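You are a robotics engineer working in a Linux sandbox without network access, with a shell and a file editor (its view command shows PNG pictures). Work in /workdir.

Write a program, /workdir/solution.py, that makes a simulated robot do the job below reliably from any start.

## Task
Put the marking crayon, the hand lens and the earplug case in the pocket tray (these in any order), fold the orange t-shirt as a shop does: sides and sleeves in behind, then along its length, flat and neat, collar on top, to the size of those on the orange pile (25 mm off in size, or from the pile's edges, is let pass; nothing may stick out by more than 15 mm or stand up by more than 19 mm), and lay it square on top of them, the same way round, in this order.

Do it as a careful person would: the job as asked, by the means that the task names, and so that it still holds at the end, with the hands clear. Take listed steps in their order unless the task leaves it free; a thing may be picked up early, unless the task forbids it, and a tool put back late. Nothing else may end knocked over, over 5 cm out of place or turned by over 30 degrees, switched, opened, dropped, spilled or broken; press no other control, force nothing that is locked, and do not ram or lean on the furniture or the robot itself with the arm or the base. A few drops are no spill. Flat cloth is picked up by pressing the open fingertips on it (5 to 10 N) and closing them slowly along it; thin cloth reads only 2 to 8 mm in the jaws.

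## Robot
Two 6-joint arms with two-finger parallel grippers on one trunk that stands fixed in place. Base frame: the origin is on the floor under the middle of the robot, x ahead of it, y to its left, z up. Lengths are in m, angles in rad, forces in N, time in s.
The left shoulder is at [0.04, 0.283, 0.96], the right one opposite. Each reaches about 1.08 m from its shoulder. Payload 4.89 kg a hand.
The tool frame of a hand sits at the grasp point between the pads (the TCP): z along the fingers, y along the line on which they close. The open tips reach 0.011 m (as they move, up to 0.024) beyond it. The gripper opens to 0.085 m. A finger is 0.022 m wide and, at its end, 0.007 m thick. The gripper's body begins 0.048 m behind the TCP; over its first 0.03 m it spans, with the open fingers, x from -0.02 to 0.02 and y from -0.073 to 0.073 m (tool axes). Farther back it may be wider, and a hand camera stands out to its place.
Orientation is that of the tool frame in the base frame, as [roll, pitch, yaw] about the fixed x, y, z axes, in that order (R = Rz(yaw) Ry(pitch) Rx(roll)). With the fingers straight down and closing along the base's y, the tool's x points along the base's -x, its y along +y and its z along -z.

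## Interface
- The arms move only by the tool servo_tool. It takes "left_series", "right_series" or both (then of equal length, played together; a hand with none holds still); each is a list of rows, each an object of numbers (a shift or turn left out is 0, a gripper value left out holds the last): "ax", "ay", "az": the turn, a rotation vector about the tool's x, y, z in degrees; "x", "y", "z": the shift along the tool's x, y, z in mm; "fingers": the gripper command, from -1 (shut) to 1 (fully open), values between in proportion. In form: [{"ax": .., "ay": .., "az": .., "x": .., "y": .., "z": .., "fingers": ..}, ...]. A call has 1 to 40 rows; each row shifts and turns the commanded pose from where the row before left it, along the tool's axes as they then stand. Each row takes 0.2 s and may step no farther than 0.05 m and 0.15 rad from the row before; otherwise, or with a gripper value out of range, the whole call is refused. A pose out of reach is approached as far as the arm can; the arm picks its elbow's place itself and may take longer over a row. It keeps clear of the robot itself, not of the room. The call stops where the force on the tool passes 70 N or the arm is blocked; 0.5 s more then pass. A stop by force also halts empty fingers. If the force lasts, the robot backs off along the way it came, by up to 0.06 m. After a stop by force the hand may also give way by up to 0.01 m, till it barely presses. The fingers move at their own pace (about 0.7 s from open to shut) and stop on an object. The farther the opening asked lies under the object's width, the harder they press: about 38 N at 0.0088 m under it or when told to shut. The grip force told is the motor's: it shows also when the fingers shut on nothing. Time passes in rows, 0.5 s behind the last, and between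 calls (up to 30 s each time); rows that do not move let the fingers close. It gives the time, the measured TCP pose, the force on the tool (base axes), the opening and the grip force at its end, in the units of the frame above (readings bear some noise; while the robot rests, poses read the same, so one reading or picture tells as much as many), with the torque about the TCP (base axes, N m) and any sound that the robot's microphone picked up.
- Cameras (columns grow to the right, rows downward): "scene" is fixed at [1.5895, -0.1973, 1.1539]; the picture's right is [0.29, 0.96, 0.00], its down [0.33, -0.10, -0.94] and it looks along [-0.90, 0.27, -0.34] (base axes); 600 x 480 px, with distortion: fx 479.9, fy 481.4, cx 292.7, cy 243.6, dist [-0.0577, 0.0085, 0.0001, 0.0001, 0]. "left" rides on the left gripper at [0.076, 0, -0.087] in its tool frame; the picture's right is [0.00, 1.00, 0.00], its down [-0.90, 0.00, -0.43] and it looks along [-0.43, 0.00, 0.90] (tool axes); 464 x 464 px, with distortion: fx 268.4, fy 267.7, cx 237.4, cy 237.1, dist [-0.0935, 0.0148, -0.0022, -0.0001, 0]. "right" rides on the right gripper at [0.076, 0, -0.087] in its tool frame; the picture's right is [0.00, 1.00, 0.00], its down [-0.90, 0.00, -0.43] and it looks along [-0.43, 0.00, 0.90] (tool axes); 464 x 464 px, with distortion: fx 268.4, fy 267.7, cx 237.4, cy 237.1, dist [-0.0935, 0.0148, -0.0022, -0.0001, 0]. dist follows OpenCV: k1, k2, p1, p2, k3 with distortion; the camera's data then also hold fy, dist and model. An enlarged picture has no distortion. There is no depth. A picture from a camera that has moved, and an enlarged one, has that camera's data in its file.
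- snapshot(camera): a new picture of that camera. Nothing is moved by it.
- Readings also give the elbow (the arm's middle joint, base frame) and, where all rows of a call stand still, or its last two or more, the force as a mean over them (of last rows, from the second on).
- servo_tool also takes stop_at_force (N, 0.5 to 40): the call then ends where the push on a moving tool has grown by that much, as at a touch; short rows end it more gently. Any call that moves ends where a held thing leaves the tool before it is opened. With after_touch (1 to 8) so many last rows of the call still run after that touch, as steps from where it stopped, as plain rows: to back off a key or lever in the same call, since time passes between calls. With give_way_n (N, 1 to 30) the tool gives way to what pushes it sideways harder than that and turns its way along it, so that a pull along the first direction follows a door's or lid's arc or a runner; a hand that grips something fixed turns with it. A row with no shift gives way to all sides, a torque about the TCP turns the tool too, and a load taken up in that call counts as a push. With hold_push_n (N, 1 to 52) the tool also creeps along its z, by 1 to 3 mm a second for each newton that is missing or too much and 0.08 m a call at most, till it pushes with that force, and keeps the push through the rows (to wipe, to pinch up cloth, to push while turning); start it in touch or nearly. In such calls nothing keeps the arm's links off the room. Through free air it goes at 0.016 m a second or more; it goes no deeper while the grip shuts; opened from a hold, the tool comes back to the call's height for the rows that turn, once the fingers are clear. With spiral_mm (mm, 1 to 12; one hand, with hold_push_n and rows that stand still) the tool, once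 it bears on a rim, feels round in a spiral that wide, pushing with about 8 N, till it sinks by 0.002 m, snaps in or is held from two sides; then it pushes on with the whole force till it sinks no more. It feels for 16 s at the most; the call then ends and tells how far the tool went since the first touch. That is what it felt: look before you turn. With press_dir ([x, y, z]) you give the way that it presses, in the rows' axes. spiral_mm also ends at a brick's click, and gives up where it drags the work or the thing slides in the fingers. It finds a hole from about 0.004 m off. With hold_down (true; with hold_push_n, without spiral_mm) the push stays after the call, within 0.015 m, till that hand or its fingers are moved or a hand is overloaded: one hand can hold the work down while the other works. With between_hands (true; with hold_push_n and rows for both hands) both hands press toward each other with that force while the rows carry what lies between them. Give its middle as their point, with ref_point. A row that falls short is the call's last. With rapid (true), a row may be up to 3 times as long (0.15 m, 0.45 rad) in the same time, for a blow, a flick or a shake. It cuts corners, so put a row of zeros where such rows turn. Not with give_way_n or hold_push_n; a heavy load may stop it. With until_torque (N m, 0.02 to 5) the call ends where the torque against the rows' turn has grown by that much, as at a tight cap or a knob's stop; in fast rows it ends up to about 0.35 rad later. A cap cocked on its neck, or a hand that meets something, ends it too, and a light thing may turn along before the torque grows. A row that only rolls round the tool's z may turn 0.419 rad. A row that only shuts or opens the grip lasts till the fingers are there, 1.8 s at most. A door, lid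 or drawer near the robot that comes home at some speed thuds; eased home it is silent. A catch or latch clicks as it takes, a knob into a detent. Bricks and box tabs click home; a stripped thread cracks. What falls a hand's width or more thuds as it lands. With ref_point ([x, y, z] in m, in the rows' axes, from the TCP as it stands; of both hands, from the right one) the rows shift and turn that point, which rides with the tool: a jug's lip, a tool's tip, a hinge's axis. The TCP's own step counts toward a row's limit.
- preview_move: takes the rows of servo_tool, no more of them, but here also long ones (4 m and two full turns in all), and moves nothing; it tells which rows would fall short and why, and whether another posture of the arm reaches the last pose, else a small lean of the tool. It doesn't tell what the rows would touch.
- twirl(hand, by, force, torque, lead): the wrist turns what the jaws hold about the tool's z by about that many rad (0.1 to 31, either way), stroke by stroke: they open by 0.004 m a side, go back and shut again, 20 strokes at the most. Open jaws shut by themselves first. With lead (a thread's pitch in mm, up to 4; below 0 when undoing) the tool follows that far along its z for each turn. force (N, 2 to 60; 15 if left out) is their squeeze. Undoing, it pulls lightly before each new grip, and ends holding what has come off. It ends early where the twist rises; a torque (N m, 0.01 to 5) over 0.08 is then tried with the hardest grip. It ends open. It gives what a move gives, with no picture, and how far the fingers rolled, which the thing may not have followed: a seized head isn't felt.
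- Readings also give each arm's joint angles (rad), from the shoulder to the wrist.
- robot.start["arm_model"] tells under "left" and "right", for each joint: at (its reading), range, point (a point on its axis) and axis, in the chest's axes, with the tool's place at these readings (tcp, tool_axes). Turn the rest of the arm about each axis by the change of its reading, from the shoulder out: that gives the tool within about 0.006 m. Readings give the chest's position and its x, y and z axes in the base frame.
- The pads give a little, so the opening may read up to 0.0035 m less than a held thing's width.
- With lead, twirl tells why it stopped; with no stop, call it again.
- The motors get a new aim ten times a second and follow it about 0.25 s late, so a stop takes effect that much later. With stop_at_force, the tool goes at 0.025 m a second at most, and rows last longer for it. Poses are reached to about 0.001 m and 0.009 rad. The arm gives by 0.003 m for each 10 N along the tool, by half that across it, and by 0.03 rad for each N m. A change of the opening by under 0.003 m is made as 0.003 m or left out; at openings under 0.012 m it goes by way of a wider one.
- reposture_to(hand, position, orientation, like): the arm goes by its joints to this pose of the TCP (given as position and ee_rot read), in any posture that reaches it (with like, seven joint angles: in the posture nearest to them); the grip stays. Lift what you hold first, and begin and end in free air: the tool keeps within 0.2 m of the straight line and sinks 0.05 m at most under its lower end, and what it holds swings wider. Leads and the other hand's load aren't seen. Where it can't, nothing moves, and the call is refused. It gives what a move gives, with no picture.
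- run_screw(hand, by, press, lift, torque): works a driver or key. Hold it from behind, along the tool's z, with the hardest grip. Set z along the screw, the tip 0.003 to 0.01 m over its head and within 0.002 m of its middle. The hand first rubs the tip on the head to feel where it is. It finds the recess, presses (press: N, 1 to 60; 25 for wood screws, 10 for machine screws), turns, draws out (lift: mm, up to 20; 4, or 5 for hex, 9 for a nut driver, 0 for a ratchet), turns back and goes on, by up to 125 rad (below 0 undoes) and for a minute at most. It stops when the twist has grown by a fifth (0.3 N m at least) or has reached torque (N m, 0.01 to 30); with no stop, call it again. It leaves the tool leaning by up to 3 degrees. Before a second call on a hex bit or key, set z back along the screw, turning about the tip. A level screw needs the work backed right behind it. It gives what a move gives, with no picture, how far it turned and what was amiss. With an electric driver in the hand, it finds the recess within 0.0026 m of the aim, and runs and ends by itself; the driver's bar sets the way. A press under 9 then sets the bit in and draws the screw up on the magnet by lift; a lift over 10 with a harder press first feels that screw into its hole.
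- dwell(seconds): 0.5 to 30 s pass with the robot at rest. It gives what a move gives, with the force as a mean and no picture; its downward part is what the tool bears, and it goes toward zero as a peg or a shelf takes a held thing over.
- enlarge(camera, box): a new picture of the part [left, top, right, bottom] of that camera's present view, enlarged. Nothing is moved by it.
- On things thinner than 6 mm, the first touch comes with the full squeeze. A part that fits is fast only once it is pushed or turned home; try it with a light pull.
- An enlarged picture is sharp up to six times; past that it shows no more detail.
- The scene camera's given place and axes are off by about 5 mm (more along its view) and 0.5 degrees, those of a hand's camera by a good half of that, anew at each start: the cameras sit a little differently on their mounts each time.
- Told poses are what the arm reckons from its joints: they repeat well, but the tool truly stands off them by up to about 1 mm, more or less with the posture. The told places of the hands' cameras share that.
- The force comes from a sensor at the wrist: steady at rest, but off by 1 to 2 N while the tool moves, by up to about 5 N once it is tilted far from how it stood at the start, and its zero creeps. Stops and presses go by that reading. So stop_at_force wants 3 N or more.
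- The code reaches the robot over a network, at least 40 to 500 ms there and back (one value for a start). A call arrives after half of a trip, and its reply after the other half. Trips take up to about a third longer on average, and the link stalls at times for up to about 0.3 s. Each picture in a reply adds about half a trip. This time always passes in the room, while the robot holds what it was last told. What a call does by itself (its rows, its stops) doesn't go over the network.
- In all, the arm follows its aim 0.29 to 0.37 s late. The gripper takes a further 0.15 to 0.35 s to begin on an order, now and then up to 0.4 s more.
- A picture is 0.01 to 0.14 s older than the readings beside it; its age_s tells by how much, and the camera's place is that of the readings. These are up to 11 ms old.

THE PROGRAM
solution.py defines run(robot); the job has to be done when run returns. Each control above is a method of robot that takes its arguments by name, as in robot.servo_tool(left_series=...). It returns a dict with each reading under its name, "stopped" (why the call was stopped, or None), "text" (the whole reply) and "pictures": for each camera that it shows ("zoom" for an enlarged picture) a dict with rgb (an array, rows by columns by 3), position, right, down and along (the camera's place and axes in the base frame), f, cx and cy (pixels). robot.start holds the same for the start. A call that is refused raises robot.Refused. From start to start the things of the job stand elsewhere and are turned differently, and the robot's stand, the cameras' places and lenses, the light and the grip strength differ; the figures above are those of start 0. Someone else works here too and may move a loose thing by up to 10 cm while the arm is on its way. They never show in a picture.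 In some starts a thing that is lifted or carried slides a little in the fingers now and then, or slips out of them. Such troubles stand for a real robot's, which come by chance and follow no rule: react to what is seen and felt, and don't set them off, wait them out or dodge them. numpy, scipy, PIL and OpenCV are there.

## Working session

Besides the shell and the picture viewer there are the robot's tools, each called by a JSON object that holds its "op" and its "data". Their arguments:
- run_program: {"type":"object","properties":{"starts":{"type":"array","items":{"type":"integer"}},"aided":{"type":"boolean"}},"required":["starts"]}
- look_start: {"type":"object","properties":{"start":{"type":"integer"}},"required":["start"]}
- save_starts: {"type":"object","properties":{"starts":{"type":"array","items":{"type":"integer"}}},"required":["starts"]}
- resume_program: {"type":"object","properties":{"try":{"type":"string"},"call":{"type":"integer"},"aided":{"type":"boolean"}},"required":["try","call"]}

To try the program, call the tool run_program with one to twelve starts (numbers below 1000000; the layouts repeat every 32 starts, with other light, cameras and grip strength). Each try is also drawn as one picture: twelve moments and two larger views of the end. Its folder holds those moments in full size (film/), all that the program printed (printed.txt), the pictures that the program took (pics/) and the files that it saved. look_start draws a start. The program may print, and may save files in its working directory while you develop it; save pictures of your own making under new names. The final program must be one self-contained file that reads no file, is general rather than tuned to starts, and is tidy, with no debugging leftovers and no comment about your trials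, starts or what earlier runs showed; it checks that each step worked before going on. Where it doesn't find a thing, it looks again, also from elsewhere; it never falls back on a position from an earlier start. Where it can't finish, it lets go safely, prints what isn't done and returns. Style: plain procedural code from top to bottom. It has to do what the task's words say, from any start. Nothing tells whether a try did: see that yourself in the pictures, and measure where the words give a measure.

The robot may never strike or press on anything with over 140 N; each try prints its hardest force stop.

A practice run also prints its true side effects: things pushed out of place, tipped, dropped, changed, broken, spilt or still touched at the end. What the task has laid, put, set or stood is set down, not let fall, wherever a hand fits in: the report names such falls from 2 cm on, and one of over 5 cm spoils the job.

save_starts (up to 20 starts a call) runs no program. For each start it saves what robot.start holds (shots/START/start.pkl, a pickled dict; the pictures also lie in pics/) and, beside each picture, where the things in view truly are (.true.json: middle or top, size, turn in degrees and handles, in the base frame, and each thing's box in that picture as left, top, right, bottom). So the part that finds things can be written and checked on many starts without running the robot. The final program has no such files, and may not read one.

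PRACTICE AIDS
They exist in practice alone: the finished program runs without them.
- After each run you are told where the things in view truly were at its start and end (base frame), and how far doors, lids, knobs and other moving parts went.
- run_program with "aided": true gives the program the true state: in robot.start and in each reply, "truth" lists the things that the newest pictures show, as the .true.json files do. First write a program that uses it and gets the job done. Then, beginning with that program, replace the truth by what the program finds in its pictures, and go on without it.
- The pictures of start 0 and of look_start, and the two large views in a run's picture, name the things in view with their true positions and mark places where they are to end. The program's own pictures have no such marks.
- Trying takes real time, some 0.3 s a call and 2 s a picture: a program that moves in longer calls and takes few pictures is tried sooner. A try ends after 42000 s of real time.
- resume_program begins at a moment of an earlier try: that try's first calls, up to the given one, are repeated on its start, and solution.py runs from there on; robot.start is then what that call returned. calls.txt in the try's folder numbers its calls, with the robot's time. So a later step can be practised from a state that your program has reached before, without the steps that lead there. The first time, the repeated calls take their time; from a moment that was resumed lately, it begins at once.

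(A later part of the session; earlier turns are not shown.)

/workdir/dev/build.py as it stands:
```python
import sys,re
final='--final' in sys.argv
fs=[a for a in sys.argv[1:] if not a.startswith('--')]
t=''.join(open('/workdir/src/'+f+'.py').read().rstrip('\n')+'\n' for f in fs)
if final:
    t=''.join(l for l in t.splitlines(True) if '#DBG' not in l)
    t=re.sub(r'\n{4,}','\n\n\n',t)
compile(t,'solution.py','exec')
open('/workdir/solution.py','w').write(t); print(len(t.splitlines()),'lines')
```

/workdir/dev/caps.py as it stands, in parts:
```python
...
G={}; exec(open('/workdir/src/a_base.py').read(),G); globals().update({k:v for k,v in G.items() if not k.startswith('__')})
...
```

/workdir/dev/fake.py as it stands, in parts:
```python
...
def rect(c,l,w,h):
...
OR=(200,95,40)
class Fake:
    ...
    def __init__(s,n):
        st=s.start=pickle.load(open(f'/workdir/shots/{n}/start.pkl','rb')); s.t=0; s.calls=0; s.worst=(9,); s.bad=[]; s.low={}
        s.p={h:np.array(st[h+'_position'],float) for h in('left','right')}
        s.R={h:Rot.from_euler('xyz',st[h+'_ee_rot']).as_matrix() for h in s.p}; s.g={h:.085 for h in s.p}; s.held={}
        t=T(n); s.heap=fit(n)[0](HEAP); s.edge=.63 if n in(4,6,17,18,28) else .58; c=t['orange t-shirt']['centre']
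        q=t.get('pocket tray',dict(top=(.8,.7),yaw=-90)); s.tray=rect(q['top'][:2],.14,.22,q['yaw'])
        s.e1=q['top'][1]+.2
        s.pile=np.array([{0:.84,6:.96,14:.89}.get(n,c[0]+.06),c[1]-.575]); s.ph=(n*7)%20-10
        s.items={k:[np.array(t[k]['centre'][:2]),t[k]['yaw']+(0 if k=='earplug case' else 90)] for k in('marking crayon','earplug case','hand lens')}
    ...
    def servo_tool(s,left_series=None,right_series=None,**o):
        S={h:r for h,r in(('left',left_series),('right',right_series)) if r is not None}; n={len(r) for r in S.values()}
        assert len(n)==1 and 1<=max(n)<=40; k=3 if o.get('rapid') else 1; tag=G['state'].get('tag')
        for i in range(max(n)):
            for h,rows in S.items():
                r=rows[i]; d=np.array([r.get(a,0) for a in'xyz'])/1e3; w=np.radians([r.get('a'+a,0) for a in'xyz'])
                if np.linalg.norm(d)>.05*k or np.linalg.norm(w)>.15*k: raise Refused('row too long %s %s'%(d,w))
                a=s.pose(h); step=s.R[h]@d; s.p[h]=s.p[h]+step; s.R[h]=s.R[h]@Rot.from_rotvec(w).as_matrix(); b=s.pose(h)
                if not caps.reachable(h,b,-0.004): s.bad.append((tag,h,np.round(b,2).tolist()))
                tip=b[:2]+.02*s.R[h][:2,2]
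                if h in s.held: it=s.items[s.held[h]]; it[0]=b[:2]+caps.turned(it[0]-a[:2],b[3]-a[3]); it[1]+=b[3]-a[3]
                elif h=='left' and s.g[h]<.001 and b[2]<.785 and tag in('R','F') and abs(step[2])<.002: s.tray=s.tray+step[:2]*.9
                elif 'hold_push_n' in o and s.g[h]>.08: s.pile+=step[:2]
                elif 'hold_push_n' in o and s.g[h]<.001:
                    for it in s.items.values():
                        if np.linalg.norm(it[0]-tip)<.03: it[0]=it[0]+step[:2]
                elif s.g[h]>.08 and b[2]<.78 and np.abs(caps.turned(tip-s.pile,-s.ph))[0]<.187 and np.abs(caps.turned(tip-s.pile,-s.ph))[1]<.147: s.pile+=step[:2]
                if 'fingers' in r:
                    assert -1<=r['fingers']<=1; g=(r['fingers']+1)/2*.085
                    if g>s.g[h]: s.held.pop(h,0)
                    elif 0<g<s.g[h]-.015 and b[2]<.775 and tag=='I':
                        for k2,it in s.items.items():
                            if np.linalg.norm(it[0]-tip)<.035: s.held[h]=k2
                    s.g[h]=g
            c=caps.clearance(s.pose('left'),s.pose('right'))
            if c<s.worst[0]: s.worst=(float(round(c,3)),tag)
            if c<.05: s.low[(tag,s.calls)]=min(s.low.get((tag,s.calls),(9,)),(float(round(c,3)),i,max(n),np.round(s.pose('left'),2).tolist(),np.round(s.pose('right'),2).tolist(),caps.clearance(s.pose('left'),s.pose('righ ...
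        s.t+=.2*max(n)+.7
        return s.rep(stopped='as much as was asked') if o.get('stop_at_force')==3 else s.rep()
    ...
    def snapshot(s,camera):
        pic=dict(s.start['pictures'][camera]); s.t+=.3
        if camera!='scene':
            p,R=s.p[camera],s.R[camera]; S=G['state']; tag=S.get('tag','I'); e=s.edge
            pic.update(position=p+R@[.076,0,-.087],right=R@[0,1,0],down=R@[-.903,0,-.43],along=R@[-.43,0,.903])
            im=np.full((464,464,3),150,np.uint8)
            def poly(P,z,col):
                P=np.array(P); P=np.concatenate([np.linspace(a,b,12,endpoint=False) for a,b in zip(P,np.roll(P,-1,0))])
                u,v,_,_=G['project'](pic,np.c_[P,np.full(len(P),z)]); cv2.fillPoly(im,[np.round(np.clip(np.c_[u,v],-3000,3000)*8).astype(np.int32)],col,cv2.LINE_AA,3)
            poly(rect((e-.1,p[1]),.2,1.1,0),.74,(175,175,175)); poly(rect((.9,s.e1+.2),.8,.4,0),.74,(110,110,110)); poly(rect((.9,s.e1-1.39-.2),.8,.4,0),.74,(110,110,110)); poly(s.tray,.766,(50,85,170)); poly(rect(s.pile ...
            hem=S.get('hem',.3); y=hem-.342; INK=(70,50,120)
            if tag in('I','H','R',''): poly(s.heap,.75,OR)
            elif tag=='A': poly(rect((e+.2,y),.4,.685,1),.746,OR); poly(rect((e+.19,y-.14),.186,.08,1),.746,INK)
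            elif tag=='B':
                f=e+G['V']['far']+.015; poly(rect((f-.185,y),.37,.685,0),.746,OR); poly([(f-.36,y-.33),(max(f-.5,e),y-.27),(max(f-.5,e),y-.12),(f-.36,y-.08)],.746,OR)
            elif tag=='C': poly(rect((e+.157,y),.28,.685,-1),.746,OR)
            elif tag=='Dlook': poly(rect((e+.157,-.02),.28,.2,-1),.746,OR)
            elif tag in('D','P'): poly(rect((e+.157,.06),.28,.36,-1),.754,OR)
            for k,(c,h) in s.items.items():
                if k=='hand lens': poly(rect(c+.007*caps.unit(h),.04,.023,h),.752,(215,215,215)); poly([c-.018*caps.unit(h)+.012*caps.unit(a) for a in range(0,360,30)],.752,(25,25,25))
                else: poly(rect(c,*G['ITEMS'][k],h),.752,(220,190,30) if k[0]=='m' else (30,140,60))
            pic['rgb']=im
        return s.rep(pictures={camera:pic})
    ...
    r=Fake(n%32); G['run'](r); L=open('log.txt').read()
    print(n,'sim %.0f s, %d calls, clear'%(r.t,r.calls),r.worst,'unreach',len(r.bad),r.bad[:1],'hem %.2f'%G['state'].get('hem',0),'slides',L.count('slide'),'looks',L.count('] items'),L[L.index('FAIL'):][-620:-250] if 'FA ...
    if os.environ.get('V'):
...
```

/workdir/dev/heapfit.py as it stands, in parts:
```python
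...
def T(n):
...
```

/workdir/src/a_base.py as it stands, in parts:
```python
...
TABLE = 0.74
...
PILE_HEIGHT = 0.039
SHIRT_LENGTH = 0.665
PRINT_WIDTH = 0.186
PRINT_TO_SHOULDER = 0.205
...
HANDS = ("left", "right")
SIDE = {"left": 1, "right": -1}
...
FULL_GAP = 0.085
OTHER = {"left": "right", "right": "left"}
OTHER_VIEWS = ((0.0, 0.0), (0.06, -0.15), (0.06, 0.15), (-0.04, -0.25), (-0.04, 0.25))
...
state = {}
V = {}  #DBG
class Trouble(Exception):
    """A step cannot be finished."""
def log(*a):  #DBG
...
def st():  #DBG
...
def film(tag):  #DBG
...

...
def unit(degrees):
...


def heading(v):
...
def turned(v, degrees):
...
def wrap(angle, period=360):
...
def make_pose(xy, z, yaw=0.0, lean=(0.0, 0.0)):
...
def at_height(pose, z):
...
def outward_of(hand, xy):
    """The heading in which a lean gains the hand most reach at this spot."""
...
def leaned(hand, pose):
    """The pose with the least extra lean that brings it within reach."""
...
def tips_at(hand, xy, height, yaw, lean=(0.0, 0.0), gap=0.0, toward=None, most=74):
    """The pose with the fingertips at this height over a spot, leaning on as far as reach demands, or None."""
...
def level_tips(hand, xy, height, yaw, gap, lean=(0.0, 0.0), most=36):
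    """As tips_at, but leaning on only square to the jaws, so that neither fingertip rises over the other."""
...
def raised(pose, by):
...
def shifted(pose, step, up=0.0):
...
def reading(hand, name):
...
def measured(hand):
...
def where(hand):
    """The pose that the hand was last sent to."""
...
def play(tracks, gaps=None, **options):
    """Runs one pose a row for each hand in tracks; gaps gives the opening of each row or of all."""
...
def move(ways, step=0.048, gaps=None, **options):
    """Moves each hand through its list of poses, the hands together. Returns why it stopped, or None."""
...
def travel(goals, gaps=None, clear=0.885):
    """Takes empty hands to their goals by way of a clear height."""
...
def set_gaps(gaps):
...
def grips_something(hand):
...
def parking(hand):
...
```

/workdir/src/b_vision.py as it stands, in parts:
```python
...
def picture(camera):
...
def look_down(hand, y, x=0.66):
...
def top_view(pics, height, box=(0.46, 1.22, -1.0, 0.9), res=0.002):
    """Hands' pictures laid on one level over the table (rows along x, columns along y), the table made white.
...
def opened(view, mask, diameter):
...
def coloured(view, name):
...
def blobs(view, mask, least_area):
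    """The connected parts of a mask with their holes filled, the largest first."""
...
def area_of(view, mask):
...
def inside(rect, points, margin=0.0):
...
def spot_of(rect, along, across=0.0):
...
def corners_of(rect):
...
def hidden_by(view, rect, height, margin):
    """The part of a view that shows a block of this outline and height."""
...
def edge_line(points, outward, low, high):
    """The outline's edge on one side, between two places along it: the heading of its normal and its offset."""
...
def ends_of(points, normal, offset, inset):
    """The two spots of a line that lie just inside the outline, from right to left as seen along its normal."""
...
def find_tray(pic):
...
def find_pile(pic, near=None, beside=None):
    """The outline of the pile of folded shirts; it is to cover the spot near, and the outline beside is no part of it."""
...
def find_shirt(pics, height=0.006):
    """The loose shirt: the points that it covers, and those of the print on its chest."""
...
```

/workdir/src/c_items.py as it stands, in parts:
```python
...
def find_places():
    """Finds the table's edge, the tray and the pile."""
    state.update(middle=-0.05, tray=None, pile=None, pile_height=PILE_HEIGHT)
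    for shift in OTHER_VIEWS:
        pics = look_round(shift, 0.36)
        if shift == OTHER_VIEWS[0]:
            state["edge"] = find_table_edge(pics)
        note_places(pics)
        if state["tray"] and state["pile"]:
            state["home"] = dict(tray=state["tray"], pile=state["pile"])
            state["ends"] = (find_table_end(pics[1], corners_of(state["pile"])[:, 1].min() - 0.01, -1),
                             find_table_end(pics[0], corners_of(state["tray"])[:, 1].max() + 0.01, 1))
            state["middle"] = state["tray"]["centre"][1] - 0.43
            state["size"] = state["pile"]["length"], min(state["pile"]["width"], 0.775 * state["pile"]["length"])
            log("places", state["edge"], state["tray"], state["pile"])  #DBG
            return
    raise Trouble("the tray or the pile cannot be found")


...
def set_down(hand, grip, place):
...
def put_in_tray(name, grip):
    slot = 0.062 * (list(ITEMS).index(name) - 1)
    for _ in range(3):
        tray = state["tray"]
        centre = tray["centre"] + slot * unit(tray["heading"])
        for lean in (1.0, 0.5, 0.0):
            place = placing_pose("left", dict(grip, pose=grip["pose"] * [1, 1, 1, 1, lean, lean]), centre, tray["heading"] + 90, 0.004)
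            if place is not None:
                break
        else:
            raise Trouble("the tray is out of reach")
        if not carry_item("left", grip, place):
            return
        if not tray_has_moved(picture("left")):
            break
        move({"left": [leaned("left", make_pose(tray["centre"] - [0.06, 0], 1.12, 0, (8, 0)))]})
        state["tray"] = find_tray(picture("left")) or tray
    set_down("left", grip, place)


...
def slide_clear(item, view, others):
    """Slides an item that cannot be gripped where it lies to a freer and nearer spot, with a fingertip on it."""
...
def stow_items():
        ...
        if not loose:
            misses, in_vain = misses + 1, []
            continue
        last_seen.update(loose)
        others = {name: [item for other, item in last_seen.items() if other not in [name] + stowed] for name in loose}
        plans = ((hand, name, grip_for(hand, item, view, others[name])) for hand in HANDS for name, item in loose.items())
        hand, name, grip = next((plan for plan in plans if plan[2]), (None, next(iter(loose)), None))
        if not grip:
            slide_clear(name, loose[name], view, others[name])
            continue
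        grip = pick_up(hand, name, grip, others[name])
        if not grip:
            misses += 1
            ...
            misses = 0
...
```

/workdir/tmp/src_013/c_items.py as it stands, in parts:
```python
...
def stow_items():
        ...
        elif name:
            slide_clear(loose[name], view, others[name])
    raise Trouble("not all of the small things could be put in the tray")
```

View /workdir/tmp/a.png

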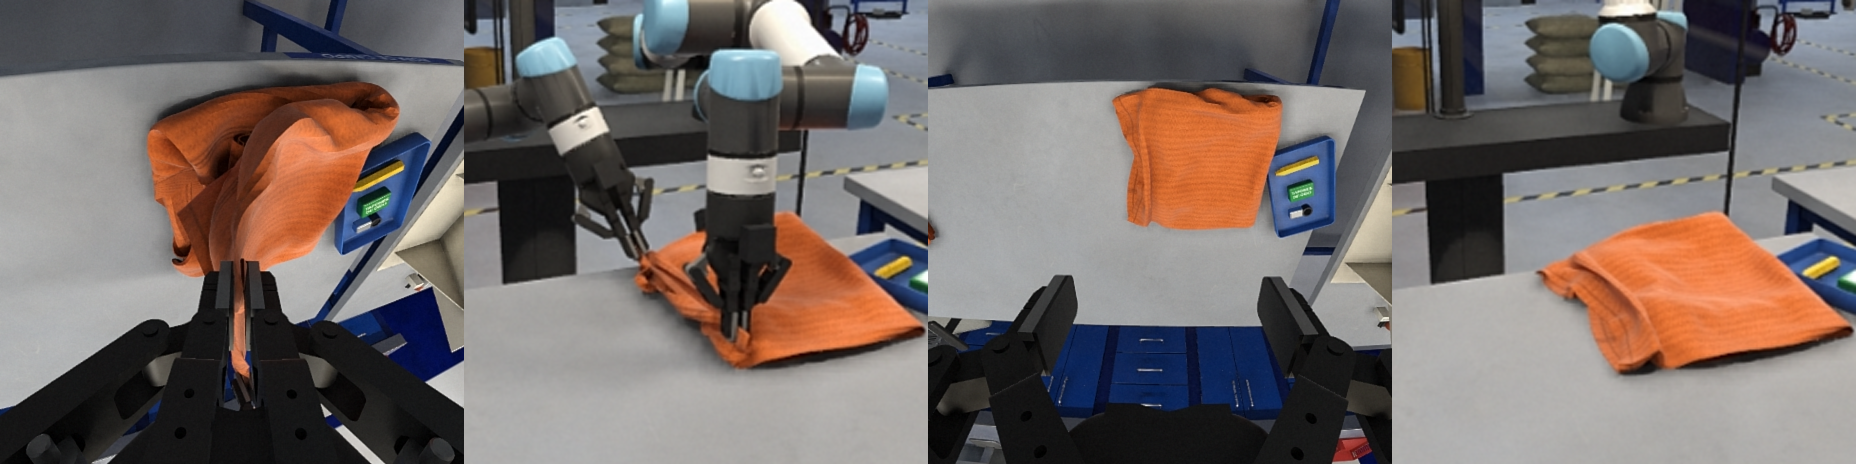

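```bash
cd /workdir; python3 - <<'E'
import re
p='src/c_items.py'; t=open(p).read()
t=t.replace('''            slide_clear(name, loose[name], view, others[name])''','''            slide_clear(loose[name], view, others[name])''')
t=t.replace('''        else:
            raise Trouble("the tray is out of reach")''','''        else:
            set_down("left", grip, grip["pose"])
            raise Trouble("the tray is out of reach")''')
t=t.replace('''            state["home"] = dict(tray=state["tray"], pile=state["pile"])
''','')
open(p,'w').write(t)
E
cat > src/d_cloth.py <<'E'


# ---------------------------------------------------------------- making room


def look_over(xy, hand=None):
    """A picture from high over a spot, with the other hand out of the way."""
    hand = hand or ("left" if xy[1] > 0.08 else "right")
    travel({hand: look_down(hand, xy[1], min(xy[0] - 0.13, 0.8)), OTHER[hand]: parking(OTHER[hand])},
           {hand: FULL_GAP for hand in HANDS})
    return picture(hand)


def tray_side():
    return corners_of(state["tray"])[:, 1].min()


def pile_side():
    return corners_of(state["pile"])[:, 1].max()


def look_at_tray(expected):
    for shift in OTHER_VIEWS:
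        tray = find_tray(look_over(expected + np.multiply(shift, 0.5), "left"))
        log("tray", tray)  #DBG
        if tray:
            state["tray"] = tray
            return
    raise Trouble("the tray cannot be made out")


def look_at_pile(expected, beside=None):
    for shift in OTHER_VIEWS:
        pile = find_pile(look_over(expected + np.multiply(shift, 0.5), "right"), expected, beside)
        log("pile", pile)  #DBG
        if pile:
            state["pile"] = pile
            return
    raise Trouble("the pile cannot be made out")


def draw_tray(goal):
    """Slides the tray sideways toward a spot, with the shut fingers inside its leading wall."""
    for _ in range(3):
        tray = state["tray"]
        distance = (goal - tray["centre"]) @ unit(tray["heading"] + 90)
        if abs(distance) < 0.015:
            return
        way = np.sign(distance) * unit(tray["heading"] + 90)
        inner = tray["centre"] + (tray["width"] / 2 - 0.024) * way
        poses = [tips_at("left", spot, 0.013, tray["heading"]) for spot in (inner, inner + (abs(distance) + 0.01) * way)]
        if any(pose is None for pose in poses):
            return
        travel({"left": leaned("left", raised(poses[0], 0.03))}, {"left": 0.0})
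        if not move({"left": [poses[0]]}, 0.005, stop_at_force=4):
            move({"left": [poses[1], shifted(poses[1], -0.006 * way)]}, 0.012)
        log("tray drawn", st())  #DBG
        move({"left": [leaned("left", raised(where("left"), 0.05))]}, 0.025)
        look_at_tray(goal)


def draw_pile(goal, beside=None):
    """Slides the bare pile to a spot, with the open fingertips pressed on its middle."""
    for _ in range(3):
        centre = state["pile"]["centre"]
        distance = np.linalg.norm(goal - centre)
        if distance < 0.015:
            return
        poses = [level_tips("right", spot, PILE_HEIGHT + 0.008, 0, FULL_GAP) for spot in (centre, goal)]
        if any(pose is None for pose in poses):
            raise Trouble("the pile is out of reach")
        lean = max((pose[4:] for pose in poses), key=np.linalg.norm)
        travel({"left": parking("left")})
        travel({"right": level_tips("right", centre, PILE_HEIGHT + 0.008, 0, FULL_GAP, lean)}, {"right": FULL_GAP})
        play({"right": [where("right")] * 6}, hold_push_n=9)
        move({"right": [shifted(where("right"), (goal - centre) * (1 + 0.005 / distance))]}, 0.02, hold_push_n=9)
        log("drawn", st())  #DBG
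        look_at_pile(goal, beside)


def push_pile(home):
    """Pushes the pile back to where it stood, with the open fingertips against its foot."""
    for _ in range(6):
        pile = state["pile"]
        error = turned(home["centre"] - pile["centre"], -home["heading"])
        if error[0] < 0.015 and abs(error[1]) < 0.015:
            return
        sideways = abs(error[1]) >= 0.015
        face = 90 * np.sign(error[1]) if sideways else 0
        local = turned(error, -face)
        local[1] = np.clip(local[1], -0.25 * local[0], 0.25 * local[0])
        way, depth = home["heading"] + face, state["size"][int(sideways)] / 2
        step = turned(local, way)
        touch = pile["centre"] - turned([depth + 0.011, depth * local[1] / local[0]], way)
        spots = (touch - 0.04 * unit(way), touch + step)
        poses = [tips_at("right", spot, 0.003, way, 8 * unit(way), FULL_GAP, way, 24) for spot in spots]
        log("push", error, poses)  #DBG
        if any(pose is None for pose in poses):
            return
        travel({"right": raised(poses[0], 0.03)}, {"right": FULL_GAP})
        if not move({"right": [poses[0]]}, 0.005, stop_at_force=6):
            move({"right": [poses[1]]}, 0.015)
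        log("pushed", st())  #DBG
        move({"right": [shifted(where("right"), -0.04 * unit(way), 0.01)]})
        look_at_pile(pile["centre"] + step)


def make_room():
    """Slides the tray, and if need be the pile, aside, so that the spread shirt fits where both hands reach it."""
    tray, room = state["tray"], SHIRT_LENGTH + 0.025
    hem = np.clip(pile_side() + room, 0.21, 0.36)
    shift = min(hem + 0.06 - tray_side(), state["ends"][1] - 0.075 - tray["centre"][1], 0.16)
    if shift > 0.02:
        way = unit(tray["heading"] + 90)
        draw_tray(tray["centre"] + way * shift / way[1])
    hem = min(hem, tray_side() - 0.05)
    shift = min(pile_side() + room - hem, state["pile"]["centre"][1] - state["ends"][0] - 0.075)
    log("room", hem, shift, state["ends"])  #DBG
    if shift > 0.015:
        draw_pile(state["pile"]["centre"] - [0, shift])
    state["hem"] = min(max(hem, pile_side() + room - 0.01), tray_side() - 0.035)


# ---------------------------------------------------------------- handling cloth
# Both hands hold the cloth along a line. A stage of that line is [x, y, height of its middle, half its
# length, heading from the right hand to the left, height of the left hand over the middle, extra lean
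# of the left hand (2) and of the right (2)].


def stage(centre, height, half, direction=90.0, tilt=0.0, leans=(0.0, 0.0, 0.0, 0.0)):
    return np.r_[centre, height, half, direction, tilt, leans]


def stage_between(left, right):
    """The stage with the fingertips at these two points (x, y, height)."""
    line = np.subtract(left, right)
    middle = np.add(left, right) / 2
    return stage(middle[:2], middle[2], np.linalg.norm(line[:2]) / 2, wrap(heading(line) - 90) + 90, line[2] / 2)


def pinch_pose(hand, spot, yaw, gap, height=0.008, lean=(0.0, 0.0)):
    """The open fingertips on a spot; the jaws are turned a little where the hand would not reach otherwise."""
    toward = np.sign(wrap(outward_of(hand, spot) - yaw, 180))
    poses = (level_tips(hand, spot, height, yaw + toward * twist, gap, lean) for twist in (0, 12, 24, 36))
    pose = next((pose for pose in poses if pose is not None), None)
    if pose is None:
        raise Trouble("the cloth lies out of reach")
    return pose


def pinch(poses, gaps, press):
    """Presses the open fingertips on the cloth, shuts them along it and lifts it a little."""
    log("pinch", {h: np.round(p, 3).tolist() for h, p in poses.items()})  #DBG
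    shut = {hand: 0.0 for hand in poses}
    travel({hand: leaned(hand, raised(pose, 0.05)) for hand, pose in poses.items()}, gaps)
    move({hand: [pose] for hand, pose in poses.items()}, 0.025)
    if press:
        play({hand: [where(hand)] * 4 for hand in poses}, hold_push_n=press)
    log("down", st())  #DBG
    if max(gaps.values()) > 0.06:
        play({hand: [where(hand)] * 2 for hand in poses}, shut, hold_push_n=press)
    else:
        set_gaps(shut)
    log("shut", st())  #DBG
    play({hand: [raised(where(hand), rise) for rise in (0.008, 0.02)] for hand in poses})
    log("held", st())  #DBG
    weak = [hand for hand in poses if reading(hand, "grip_force") < 8]
    if weak:
        play({hand: [raised(where(hand), rise) for rise in (0.001, 0.002, 0.003, 0.004)] for hand in weak},
             {hand: [0.0034, 0.0034, 0.0, 0.0] for hand in weak})
        log("again", st())  #DBG
    if not all(grips_something(hand) for hand in poses):
        raise Trouble("the cloth was not caught")


def take_line(spots, yaws, gaps, heights=(0.008, 0.008), leans=((0, 0), (0, 0)), press=9):
    """Pinches up the cloth at two spots (left, right) and returns that hold."""
    poses = {hand: pinch_pose(hand, *rest) for hand, *rest in zip(HANDS, spots, yaws, gaps, heights, leans)}
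    pinch(poses, dict(zip(HANDS, gaps)), press)
    at = stage_between(*[np.r_[spot, where(hand)[2] - poses[hand][2] + height] for hand, spot, height in zip(HANDS, spots, heights)])
    return dict(stage=at, twist=[poses[hand][3] - at[4] for hand in HANDS], lean=[turned(poses[hand][4:], -at[4]) for hand in HANDS])


def hold_poses(hold, at):
    poses = {}
    for i, hand in enumerate(HANDS):
        xy = at[:2] + SIDE[hand] * at[3] * unit(at[4])
        lean = turned(hold["lean"][i], at[4]) + at[6 + 2 * i:8 + 2 * i]
        poses[hand] = tips_at(hand, xy, at[2] + SIDE[hand] * at[5], hold["twist"][i] + at[4], lean)
    return poses


def can_hold(hold, at):
    return all(pose is not None for pose in hold_poses(hold, at).values())


def carry(hold, stages, step=0.042):
    """Takes the held line through the stages."""
    way, before = [], hold["stage"]
    for goal in stages:
        count = max(1, int(np.ceil(max(np.linalg.norm((goal - before)[:3]) / step, abs(goal[4] - before[4]) / 6))))
        way += [before + (goal - before) * (i + 1) / count for i in range(count)]
        before = goal
    poses = [hold_poses(hold, at) for at in way]
    if any(pose is None for pair in poses for pose in pair.values()):
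        log("UNREACHABLE", np.array(stages))  #DBG
        raise Trouble("the cloth would have to be carried out of reach")
    stopped = move({hand: [pair[hand] for pair in poses] for hand in HANDS}, 0.0495)
    if stopped or not all(grips_something(hand) for hand in HANDS):
        raise Trouble("the cloth slipped or the hands were stopped")
    hold["stage"] = way[-1]


def pull_taut(hold, longest):
    """Moves the hands apart, in ever smaller steps, until the cloth between them draws."""
    for _ in range(9):
        at = hold["stage"].copy()
        pull = (reading("right", "wrist_force") - reading("left", "wrist_force"))[:2] @ unit(at[4]) / 2
        log("taut", at[3] * 2, pull)  #DBG
        if pull > 1.2 or 2 * at[3] > longest + 0.025:
            return
        at[3] += max(0.006, (longest / 2 - at[3]) / 3)
        carry(hold, [at])


def let_go(wipe=(0.0, 0.0), rise=0.012, hands=HANDS):
    """Opens the hands and draws them off the cloth, along it and then up."""
    play({hand: [raised(where(hand), up) for up in (0.0005, 0.001, 0.0015, 0.002)] for hand in hands},
         {hand: 0.03 for hand in hands})
    move({hand: [leaned(hand, shifted(where(hand), wipe, up)) for up in (rise, 0.06)] for hand in hands}, 0.03)


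def lay_down():
    """After a mishap, lowers whatever the hands still hold onto the table and lets go of it."""
    holding = [hand for hand in HANDS if grips_something(hand)]
    for hand in HANDS:
        if hand not in holding:
            move({hand: [leaned(hand, raised(where(hand), 0.06))]}, gaps={hand: FULL_GAP})
            travel({hand: parking(hand)})
    if not holding:
        return
    middle = np.mean([where(hand) for hand in holding], 0)
    if middle[2] > TABLE + 0.13 or middle[0] < state["edge"]:
        step = np.array([state["edge"] + 0.25 - middle[0], 0.0])
        for share, z in ((0.6, max(middle[2], TABLE + 0.1)), (0.4, TABLE + 0.085)):
            move({hand: [leaned(hand, at_height(shifted(where(hand), share * step), z))] for hand in holding})
    move({hand: [leaned(hand, at_height(where(hand), TABLE + 0.036))] for hand in holding}, 0.005, stop_at_force=6)
    let_go(hands=holding)


def draw_over_edge(hold, far, tilt=0.0, sweep=0.0):
    """Lowers the hanging shirt before the table and draws it flat over the table's edge."""
    edge, half = state["edge"], hold["stage"][3]
    y = state["hem"] - 0.018 - half
    while not can_hold(hold, stage((far + 0.035, y), 0.008, half)) and far > edge + 0.3:
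        far -= 0.005
    carry(hold, [stage((edge - 0.12, y - sweep), 0.1 + tilt, half, tilt=tilt), stage((edge + 0.02, y - sweep), 0.05 + tilt, half, tilt=tilt),
                 stage((edge + 0.27, y), 0.025, half), stage((far, y), 0.008, half)], 0.048)
    log("laid", where("left"), where("right"))  #DBG


# ---------------------------------------------------------------- measuring the shirt
# The shirt lies along y, its hem to the left and its collar to the right.


def look_at_shirt(y, height=0.006):
    for shift in OTHER_VIEWS:
        shirt = find_shirt([look_over(np.add([state["edge"] + 0.2, y], shift))], height)
        film(state["tag"])  #DBG
        if shirt:
            return shirt
    raise Trouble("the shirt cannot be found")


def first_fold_line(shirt):
    """The near fold line of a shirt that lies face up: square to the hem, at a set distance from the print."""
    near = shirt["points"][:, 0].min()
    way = edge_line(shirt["points"], 90, -near - 0.34, -near - 0.1)[0]
    return way, np.percentile(shirt["ink"] @ unit(way + 90), 99.5) + (state["size"][1] - PRINT_WIDTH) / 2


def lies_face_up(shirt):
    """Whether the shirt lies spread, its print up and its near side straight."""
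    if shirt["ink"] is None or shirt["area"] < 0.18:
        return False
    way, offset = first_fold_line(shirt)
    along, across = turned(shirt["points"], -way).T
    flaps = [across[np.abs(along.max() - back - along) < 0.02].max() - offset for back in (0.1, 0.2, 0.3)]
    log("face up?", shirt["area"], way, np.array(flaps))  #DBG
    return abs(way - 90) < 22 and 0.02 < min(flaps) and max(flaps) < 0.16


def open_side(shirt):
    """The far fold (heading of its normal, offset), the body's widths from it, and the points of the open sleeve."""
    points = shirt["points"]
    top, hem = points[:, 1].min(), points[:, 1].max()
    way, far = edge_line(points, 0, top + 0.08, hem - 0.04)
    depth = far - points @ unit(way)
    widths = np.array([depth[np.abs(hem - back - points[:, 1]) < 0.02].max(initial=0) for back in (0.05, 0.15, 0.25, 0.33)])
    return way, far, widths, points[(depth > widths.max() + 0.012) & (points[:, 1] < top + 0.3)]


def has_one_side_in(shirt):
    widths, sleeve = open_side(shirt)[2:]
    log("one side?", shirt["ink"] is None, widths, len(sleeve))  #DBG
    return shirt["ink"] is None and 0.31 < widths.min() and widths.max() < 0.41 and np.ptp(widths) < 0.055 and len(sleeve) > 400


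def strip_of(shirt):
    """The shirt with its sides in, as a rectangle from collar to hem, and how far its sides stray from that."""
    points = shirt["points"]
    low, high = points[:, 1].min() + 0.07, points[:, 1].max() - 0.03
    near, far = edge_line(points, 180, -high, -low), edge_line(points, 0, low, high)
    way = (near[0] - 180 + far[0]) / 2 + 90
    along, across = turned(points, -way).T
    slices = [across[np.abs(along - place) < 0.01] for place in np.arange(along.min() + 0.05, along.max() - 0.02, 0.02)]
    sides = np.array([(part.min(), part.max()) for part in slices if len(part)])
    typical = np.median(sides, 0)
    off_middle = np.abs(across - typical.mean())
    ends = along[off_middle < 0.095].min(), along[off_middle < 0.035].max()
    strip = dict(centre=turned([np.mean(ends), typical.mean()], way), heading=way, length=ends[1] - ends[0],
                 width=typical[1] - typical[0], stray=np.abs(sides - typical).max(), points=points)
    log("strip", {k: np.round(v, 3).tolist() for k, v in strip.items() if k != "points"}, np.round((sides - typical) * 1000).astype(int).T.tolist())  #DBG
    return strip


def is_folded(shirt, shortest, longest):
    strip = strip_of(shirt)
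    return shortest < strip["length"] < longest and abs(strip["width"] - state["size"][1]) < 0.04 and strip["stray"] < 0.03


def end_spots(strip, end, inset):
    """The far and the near corner of the strip's collar end (0) or other end (1), this far inside it."""
    across = strip["heading"] - 90
    middle = strip["centre"] @ unit(across)
    return [ends_of(strip["points"], across, middle + side * (strip["width"] / 2 - 0.026), inset)[end] for side in (1, -1)]


def progress_of(shirt, last):
    """How many steps of the fold the shirt shows: one more than before, as many as before, or none."""
    tests = {1: lies_face_up, 2: has_one_side_in,
             3: lambda seen: is_folded(seen, 0.54, 0.72), 4: lambda seen: is_folded(seen, 0.28, 0.44)}
    for done in (last + 1, last):
        try:
            if done in tests and tests[done](shirt):
                return done
        except Trouble:
            continue
    return 0


# ---------------------------------------------------------------- folding


def heap_grips(points):
    """The heap's long axis, the hem corner at its left end, and a spot on the shoulder at its right end."""
    middle = points.mean(0)
    axis = heading(np.linalg.svd(points - middle, full_matrices=False)[2][0]) % 180
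    local = turned(points - middle, -axis)
    along = local[:, 0].min() + V["d"]
    flank = local[np.abs(local[:, 0] - along) < 0.006, 1].max()
    reach = local @ unit(-35)
    return axis, middle + turned(local[reach > reach.max() - 0.025].mean(0), axis), middle + turned([along, flank - V["w"]], axis)


def spread(shirt):
    """Lifts the shirt by both ends of one side, lets it hang free, and draws it flat over the table's edge."""
    points, edge = shirt["points"], state["edge"]
    if shirt["area"] < 0.13:
        axis, corner, shoulder = heap_grips(points)
        hold = take_line((corner, shoulder), (axis - 180, axis + V["yaw"]), (0.03, V["gap"]), (0.003, V["h"]), press=0)
        hold["twist"] = [-180.0, V["yaw"]]
    else:
        spots = [points[np.argmax(points @ unit(way))] - 0.025 * unit(way) for way in (135, 245)]
        hold = take_line(spots, (-90, 90), (0.045, 0.045))
    lifted, half = hold["stage"].copy(), max(hold["stage"][3], 0.265) if shirt["area"] < 0.13 else hold["stage"][3]
    lifted[2] += 0.13
    y = state["hem"] - SHIRT_LENGTH / 2
    carry(hold, [lifted, stage((edge + 0.04, y), 0.5, half - 0.01), stage((edge - 0.13, y), 0.46, half)], 0.048)
    pull_taut(hold, 0.63)
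    film(state["tag"] + "hang")  #DBG
    draw_over_edge(hold, edge + 0.385, V["tilt"], V["sweep"])
    let_go((0.015, 0.0))


def free_shoulder(spot, way, tuck):
    """Lifts the shirt by a spot below a shoulder that is tucked under, till that hangs free, and lays it out."""
    pose, hang = pinch_pose("right", spot, way, 0.05), 2 * tuck + 0.03
    travel({"left": parking("left")})
    pinch({"right": pose}, {"right": 0.05}, 9)
    path = ((0.01, hang + 0.04), (-0.02, hang - 0.01), (hang - 0.05, 0.015))
    move({"right": [leaned("right", shifted(pose, along * unit(way), up)) for along, up in path]}, 0.035)
    let_go(hands=["right"])


def fold_first_side(shirt):
    """Hangs the shirt from its near fold line, so that this side falls behind, and draws it flat, face down."""
    way, offset = first_fold_line(shirt)
    shoulder = ends_of(shirt["points"], way + 90, offset, 0.0)[1]
    tuck = PRINT_TO_SHOULDER - np.percentile(shirt["ink"] @ unit(way), 99) + shoulder @ unit(way)
    log("first", way, offset, "tuck", tuck)  #DBG
    if tuck > 0.02:
        free_shoulder(shoulder + (tuck + 0.03) * unit(way), way, tuck)
        state["tag"] += "free"  #DBG
        shirt = look_at_shirt(state["hem"] - SHIRT_LENGTH / 2)
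    hold = take_line(ends_of(shirt["points"], way + 90, offset, 0.018), (way - 180, way), (0.05, 0.05))
    x, half, edge = hold["stage"][0], hold["stage"][3], state["edge"]
    y = state["hem"] - 0.018 - half
    carry(hold, [stage((x + 0.05, y), 0.15, half), stage((x + 0.05, y), 0.42, half), stage((edge - 0.12, y), 0.48, half + 0.008)], 0.048)
    pull_taut(hold, 0.6)
    film("Bhang")  #DBG
    draw_over_edge(hold, min(edge + 0.49, 1.075))
    let_go((0.02, 0.0), 0.004)


def fold_second_side(shirt):
    """Takes the open side by its hem corner and its cuff, draws the shirt to the table's edge and folds that side over."""
    edge, gap = state["edge"], 0.036
    way, far, widths, sleeve = open_side(shirt)
    corner = ends_of(shirt["points"], way, far - widths[0] + 0.015, 0.02)[1]
    upper, lower = [sleeve[np.argmax(sleeve @ unit(way + angle))] for angle in (195, 100)]
    cuff = upper + V["share"] * (lower - upper) + 0.024 * unit(heading(lower - upper) - 90)
    if cuff[0] < edge + 0.028:
        cuff = ends_of(sleeve, 0, edge + 0.028, 0.026)[0]
    local = turned([corner, cuff], -way)
    radii = far - (state["size"][1] - 0.01) - local[:, 0] - gap / 2
    ys = local[:, 1] - local[0, 1] + corner[1]
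    log("second", way, far, upper, lower, radii)  #DBG
    hold = take_line((corner, cuff), (way - 90, way + 90), (gap, gap))

    def arc(angle):
        c, s = unit(angle)
        return stage_between(*[(edge + 0.017 - radius * c, y, 0.016 + 0.75 * radius * s) for radius, y in zip(radii, ys)])

    carry(hold, [arc(0)], 0.025)
    carry(hold, [arc(angle) for angle in range(12, 181, 12)])
    film("Claid")  #DBG
    let_go((0.02, 0.0))


def fold_length(shirt):
    """Takes the hem, draws the strip to where both hands reach its collar, and folds the hem over onto the shoulders."""
    strip = strip_of(shirt)
    length, way, gap = state["size"][0] + V["longer"], strip["heading"], 0.055
    hold = take_line(end_spots(strip, 1, 0.016), (way - 90, way - 90), (gap, gap), leans=((0, 0), 30 * unit(way - 90)), press=10)
    start, half, direction = hold["stage"][:2], hold["stage"][3] + 0.001, hold["stage"][4]

    def at(along, height, apart=0.0):
        return stage(start + along * unit(way), height, half, direction, leans=apart * np.array([0, -12, -8, 30]))

    free = strip["length"] - 0.016 - gap / 2 - length
    collar, lift = min(tray_side() - 0.04 - length, -0.12) - start[1], 0.22 - start[1]
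    carry(hold, [at(-0.04, 0.14, 0.6), at(lift, strip["length"] + 0.07 - lift + collar, 1)], 0.035)
    film("Dlift")  #DBG
    carry(hold, [at(collar + length - 0.03, free, 1), at(collar + 0.17, 0.17)], 0.035)
    state["tag"] = "Dlook"  #DBG
    view = top_view([picture("right")], 0.008)
    along, across = np.moveaxis(turned(view["xy"] - start, -way), -1, 0)
    middle = (strip["centre"] - start) @ unit(way + 90)
    part = coloured(view, "orange") & (np.abs(along - collar) < 0.14) & (np.abs(across - middle) < 0.095)
    found = blobs(view, opened(view, part & ~hidden_by(view, state["pile"], PILE_HEIGHT, 0.01), 0.006), 0.002)
    log("collar", collar, along[found[0]].min() if found else None, start)  #DBG
    if found:
        collar = along[found[0]].min()
    end = collar + length - free + 0.02
    carry(hold, [at(end + 0.04, 0.08), at(end, 0.026)], 0.03)
    film("Dlaid")  #DBG
    let_go(-0.02 * unit(way))


def bring_pile(packet):
    """Slides the pile beside the folded shirt, where both hands reach over it."""
    look_at_pile(state["pile"]["centre"], packet)
    pile = state["pile"]
    y = packet["points"][:, 1].min() - 0.04 - (pile_side() - pile["centre"][1])
    for x in np.arange(min(state["edge"] + 0.2, pile["centre"][0]), state["edge"] + 0.09, -0.01):
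        corner = np.array([x, y]) + turned([pile["length"] / 2 - 0.03, pile["width"] / 2 - 0.026], pile["heading"])
        if tips_at("left", corner, PILE_HEIGHT + 0.01, pile["heading"] - 90, 30 * unit(pile["heading"] - 90), most=4) is not None:
            break
    draw_pile(np.array([x, y]), packet)


def stack(shirt):
    """Takes the folded shirt by shoulders and hem, turns it in the air, and lays it face up on the pile."""
    packet = strip_of(shirt)
    bring_pile(packet)
    state["tag"] = "P"  #DBG
    packet = strip_of(look_at_shirt(packet["centre"][1], 0.012))
    way, gap, pile = packet["heading"], V["egap"], state["pile"]
    far, near = end_spots(packet, 0, gap / 2 - 0.002)
    hang = (spot_of(packet, packet["length"] / 2) - np.mean([far, near], 0)) @ unit(way) - gap / 2
    tip = 5 * unit(way)
    hold = take_line((near, far), (way - 90, way - 90), (gap, gap), (0.008, 0.008), (tip + 30 * unit(way - 90), tip), 10)
    start, half, direction = hold["stage"][:2], hold["stage"][3] + 0.001, hold["stage"][4]
    square = pile["heading"] + direction - way

    def over_table(along, height):
        return stage(start + along * unit(way), height, half, direction, leans=(-4, -16, 0, 0))

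    def over_pile(along, height):
        return stage(spot_of(pile, along + 0.006 - packet["length"] / 2), PILE_HEIGHT + height, half, square)

    log("hang", hang, packet["length"])  #DBG
    carry(hold, [over_table(0.04, 0.14), over_table(0.1, hang + 0.1)], 0.035)
    film("Elift")  #DBG
    carry(hold, [over_pile(-0.025, hang + 0.06)], 0.03)
    film("Ehang")  #DBG
    carry(hold, [over_pile(-0.02, hang - 0.025), over_pile(hang - 0.09, 0.11), over_pile(hang - 0.03, 0.05), over_pile(hang - 0.003, V["eh"])], 0.028)
    film("Elaid")  #DBG
    let_go(V["ewipe"] * unit(pile["heading"]), 0.004)
    state["pile_height"] = PILE_HEIGHT + 0.015


def fold_shirt():
    """Works through the steps of the fold. After each, the shirt as it then lies decides what comes next."""
    steps, done = (spread, fold_first_side, fold_second_side, fold_length, stack), -1
    y = (pile_side() + tray_side()) / 2
    for _ in range(9):
        state["tag"] = "HABCDD"[done + 1]; state["tag"] += "r" * sum(t == state["tag"] for t in state.setdefault("tags", [])); state["tags"].append(state["tag"][0])  #DBG
        shirt = look_at_shirt(y)
        done = progress_of(shirt, done)
        log("STEP", done, "area", shirt["area"])  #DBG
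        if time.time() - state["t0"] > V["cap"] + 900 * done: break  #DBG
        state["tag"] = "ABCDE"[done]  #DBG
        try:
            steps[done](shirt)
            if steps[done] is stack:
                return
        except Trouble as trouble:
            print("Trying again:", trouble)
            log("TROUBLE", trouble, st()); film("T%d" % state["n"])  #DBG
            lay_down()
        y = 0.06 if done >= 3 else state["hem"] - SHIRT_LENGTH / 2
    raise Trouble("the shirt could not be folded")
E
cat > src/e_run.py <<'E'


# ---------------------------------------------------------------- the job


def check_stack(below):
    """Looks whether the shirt lies print up and square on the pile."""
    view = top_view([look_over(below["centre"], "right")], state["pile_height"], (0.4, 1.16, -1.0, 0.9))
    cv2.imwrite("E.png", np.clip(view["rgb"][..., ::-1] * 170, 0, 255).astype(np.uint8)); film("E")  #DBG
    cloth = opened(view, coloured(view, "orange"), 0.006)
    outside = area_of(view, cloth & ~inside(below, view["xy"], 0.025))
    printed = view["xy"][coloured(view, "purple") & inside(below, view["xy"])]
    log("stack", outside, len(printed), below)  #DBG
    if outside > 0.001 or len(printed) < 200 or (printed.mean(0) - below["centre"]) @ unit(below["heading"]) < -0.03:
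        raise Trouble("the shirt does not lie square and face up on the pile")


def stack_shirt():
    make_room()
    fold_shirt()
    state["tag"] = "E"  #DBG
    check_stack(state["pile"])


def stereo(tag):  #DBG
    state["tag"] = tag; c = state["pile"]["centre"]  #DBG
    for dy in (-0.07, 0.07):  #DBG
        travel({"right": make_pose((c[0] - 0.03, c[1] + dy), 1.08)}); picture("right")  #DBG
def pat():  #DBG
    if state["pile_height"] == PILE_HEIGHT: return  #DBG
    stereo("S1")  #DBG
    if time.time() - state["t0"] > 8000: return  #DBG
    pile = state["pile"]  #DBG
    for a, b in ((-0.15, 0.085), (-0.15, -0.085), (0.11, -0.085), (0.11, 0.085)):  #DBG
        pose = level_tips("right", spot_of(pile, a, b), PILE_HEIGHT + 0.022, pile["heading"], 0.06)  #DBG
        travel({"right": pose}, {"right": 0.06}, 0.87); play({"right": [where("right")] * 5}, hold_push_n=9); log("pat", st())  #DBG
    stereo("S2"); film("S2")  #DBG
def put_back(home):
    """Returns the pile and the tray to where they stood."""
    pat()  #DBG
    state["tag"] = "F"  #DBG
    if np.linalg.norm(state["pile"]["centre"] - home["pile"]["centre"]) > 0.02:
        look_at_pile(state["pile"]["centre"])
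        push_pile(home["pile"])
    if np.linalg.norm(state["tray"]["centre"] - home["tray"]["centre"]) > 0.02:
        look_at_tray(state["tray"]["centre"])
        draw_tray(home["tray"]["centre"])
    view = top_view([look_over(state["pile"]["centre"], "right")], state["pile_height"], (0.4, 1.16, -1.0, 0.9))  #DBG
    cv2.imwrite("F.png", np.clip(view["rgb"][..., ::-1] * 170, 0, 255).astype(np.uint8)); film("F")  #DBG
    if any(np.linalg.norm(state[name]["centre"] - home[name]["centre"]) > 0.045 for name in home):
        raise Trouble("the pile or the tray is not back in its place")


def clear_hands():
    travel({hand: parking(hand) for hand in HANDS}, {hand: FULL_GAP for hand in HANDS})


def attempt(step, *arguments):
    """Runs a part of the job. If it cannot be finished, lets go safely and says so."""
    try:
        step(*arguments)
        return True
    except (Trouble, state["robot"].Refused) as trouble:
        print("Not done:", trouble)
        log("FAIL", trouble, st()); film("X")  #DBG
    except Exception:  #DBG
        import traceback; log("FAIL", traceback.format_exc()[-700:], st()); film("X")  #DBG
    if step is not lay_down:
        attempt(lay_down)
    return False


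def run(robot):
    state.update(robot=robot, reply=robot.start, gap={hand: FULL_GAP for hand in HANDS})
    state["aim"] = {hand: measured(hand) for hand in HANDS}
    state["t0"] = time.time(); i = int(os.getcwd().split("start")[-1]) // 32 % 12  #DBG
    V.update(zip(("d", "w", "h", "gap", "yaw"), [(.108, .030, .020, .04, 0), (.105, .052, .020, .04, 0), (.105, .052, .026, .04, 0), (.105, .060, .020, .04, 0), (.105, .058, .022, .028, 0), (.105, .050, .016, .04, -90)][i % 6]))  #DBG
    V.update(tilt=0.028 * (i // 6), sweep=0.06 * (i // 6), share=(0.15, 0.45)[i % 2], cap=4500, longer=(-0.008, 0.0)[i % 2], egap=(0.07, 0.085)[i % 2], ewipe=(0.05, 0.1)[i // 2 % 2], eh=(0.016, 0.025)[i // 4 % 2])  #DBG
    log(i, V)  #DBG
    if attempt(find_places):
        attempt(stow_items)
        home = dict(pile=state["pile"], tray=state["tray"])
        state["tag"] = "R"  #DBG
        attempt(stack_shirt)
        attempt(put_back, home)
    attempt(clear_hands)
E
python3 - <<'E'
p='/workdir/dev/fake.py'; t=open(p).read()
t=t.replace("y=hem-.342","y=hem-.333").replace(".4,.685,1)",".4,.665,1)").replace("poly(rect((e+.19,y-.14),.186,.08,1),.746,INK)","poly(rect((e+.19,y-.165-(.05 if s.n%3==0 else 0)),.186,.08,1),.746,INK)")
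t=t.replace("elif tag=='A':","elif tag in('A','Bfree'):")
t=t.replace("f=e+G['V']['far']+.015; poly(rect((f-.185,y),.37,.685,0),.746,OR); poly([(f-.36,y-.33),(max(f-.5,e),y-.27),(max(f-.5,e),y-.12),(f-.36,y-.08)],.746,OR)","f=min(e+.49,1.075)+.015; poly(rect((f-.185,y),.37,.665,0),.746,OR); poly([(f-.36,y-.32),(max(f-.5,e),y-.26),(max(f-.43,e),y-.12),(f-.36,y-.14)],.746,OR)")
t=t.replace(".28,.685,-1)",".28,.665,-1)")
t=t.replace("s.t=0; s.calls=0;","s.t=0; s.n=n; s.calls=0;")
t=t.replace("            for k,(c,h) in s.items.items():\n                if k=='hand lens'","            elif tag=='E': poly(rect(s.pile+.03*caps.unit(s.ph),.08,.186,s.ph),.79,(90,50,130))\n            for k,(c,h) in s.items.items():\n                if k=='hand lens'")
t=t.replace("if c<.05:","if c<.12:")
t=t.replace("L[L.index('FAIL'):][-620:-250] if 'FAIL' in L else '')","[l[:400] for l in L.splitlines() if 'FAIL' in l or 'TROUBLE' in l or 'Error' in l],''.join(l.split('STEP ')[1][0] for l in L.splitlines() if 'STEP' in l))")
open(p,'w').write(t)
E
python3 dev/build.py a_base b_vision c_items d_cloth e_run; time V=1 python3 dev/fake.py 0 33 2>&1 | cut -c1-420
```

```text
1395 lines
0 sim 337 s, 249 calls, clear (0.062, 'D') unreach 0 [] hem 0.31 slides 0 looks 5 [] 01234
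    ('D', 153) (0.062, 4, 5, [0.86, 0.29, 0.89, -1.07, 0.0, 0.0], [0.62, 0.29, 0.88, -1.07, 29.99, -0.56], (5, 3))
    ('D', 154) (0.068, 0, 3, [0.86, 0.29, 0.86, -1.07, 0.0, 0.0], [0.62, 0.29, 0.86, -1.07, 29.99, -0.56], (5, 3))
    ('D', 155) (0.084, 0, 3, [0.86, 0.29, 0.8, -1.07, 0.0, 0.0], [0.62, 0.29, 0.8, -1.07, 29.99, -0.56], (5, 3))
    ('D', 156) (0.093, 0, 4, [0.86, 0.29, 0.77, -1.07, 0.0, 0.0], [0.62, 0.29, 0.77, -1.07, 29.99, -0.56], (5, 3))
    ('D', 157) (0.093, 0, 1, [0.86, 0.29, 0.77, -1.07, 0.0, 0.0], [0.62, 0.29, 0.77, -1.07, 29.99, -0.56], (5, 3))
    ('D', 158) (0.088, 1, 2, [0.86, 0.29, 0.79, -1.07, 0.0, 0.0], [0.62, 0.29, 0.79, -1.07, 29.99, -0.56], (5, 3))
    ('D', 159) (0.098, 0, 12, [0.86, 0.28, 0.82, -1.07, 0.0, -1.8], [0.62, 0.28, 0.82, -1.07, 28.79, 3.94], (5, 3))
    ('D', 167) (0.093, 2, 9, [0.8, 0.06, 0.91, -0.91, 1.59, -0.63], [0.62, -0.01, 0.93, -0.91, 27.42, -0.48], (2, 1))
    ('P', 188) (0.101, 11, 12, [0.61, 0.02, 1.16, -0.78, 26.07, -11.41], [0.85, 0.0, 1.16, -0.78, 16.91, 11.34], (1, 2))
    ('Elift', 190) (0.109, 0, 19, [0.6, 0.01, 1.16, -3.7, 26.34, -12.48], [0.84, -0.01, 1.16, -3.7, 14.42, 10.11], (1, 2))
33 sim 363 s, 270 calls, clear (0.054, 'D') unreach 0 [] hem 0.34 slides 1 looks 9 [] 01234
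    ('D', 174) (0.054, 4, 5, [0.86, 0.32, 0.89, -1.07, 0.0, -0.0], [0.62, 0.32, 0.89, -1.07, 29.99, -0.56], (5, 3))
    ('D', 175) (0.06, 0, 3, [0.86, 0.32, 0.86, -1.07, 0.0, -0.0], [0.62, 0.32, 0.86, -1.07, 29.99, -0.56], (5, 3))
    ('D', 176) (0.077, 0, 3, [0.86, 0.32, 0.8, -1.07, 0.0, -0.0], [0.62, 0.32, 0.8, -1.07, 29.99, -0.56], (5, 3))
    ('D', 177) (0.087, 0, 4, [0.86, 0.32, 0.77, -1.07, 0.0, -0.0], [0.62, 0.32, 0.77, -1.07, 29.99, -0.56], (5, 3))
    ('D', 178) (0.087, 0, 1, [0.86, 0.32, 0.77, -1.07, 0.0, -0.0], [0.62, 0.32, 0.77, -1.07, 29.99, -0.56], (5, 3))
    ('D', 179) (0.081, 1, 2, [0.86, 0.32, 0.79, -1.07, 0.0, -0.0], [0.62, 0.32, 0.79, -1.07, 29.99, -0.56], (5, 3))
    ('D', 180) (0.089, 0, 12, [0.86, 0.31, 0.82, -1.07, 0.0, -1.8], [0.62, 0.31, 0.82, -1.07, 28.79, 3.94], (5, 3))
    ('D', 188) (0.094, 2, 9, [0.8, 0.08, 0.91, -0.91, 0.0, -0.0], [0.62, 0.0, 0.93, -0.91, 27.42, -0.48], (2, 1))
    ('P', 209) (0.101, 11, 12, [0.61, 0.02, 1.15, -0.78, 26.07, -11.41], [0.85, 0.01, 1.15, -0.78, 16.86, 11.48], (1, 2))
    ('Elift', 211) (0.109, 0, 19, [0.6, 0.02, 1.15, -3.67, 26.34, -12.43], [0.84, -0.0, 1.15, -3.67, 14.37, 10.22], (1, 2))
real	0m34.349s
user	0m31.774s
sys	0m3.053s
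```

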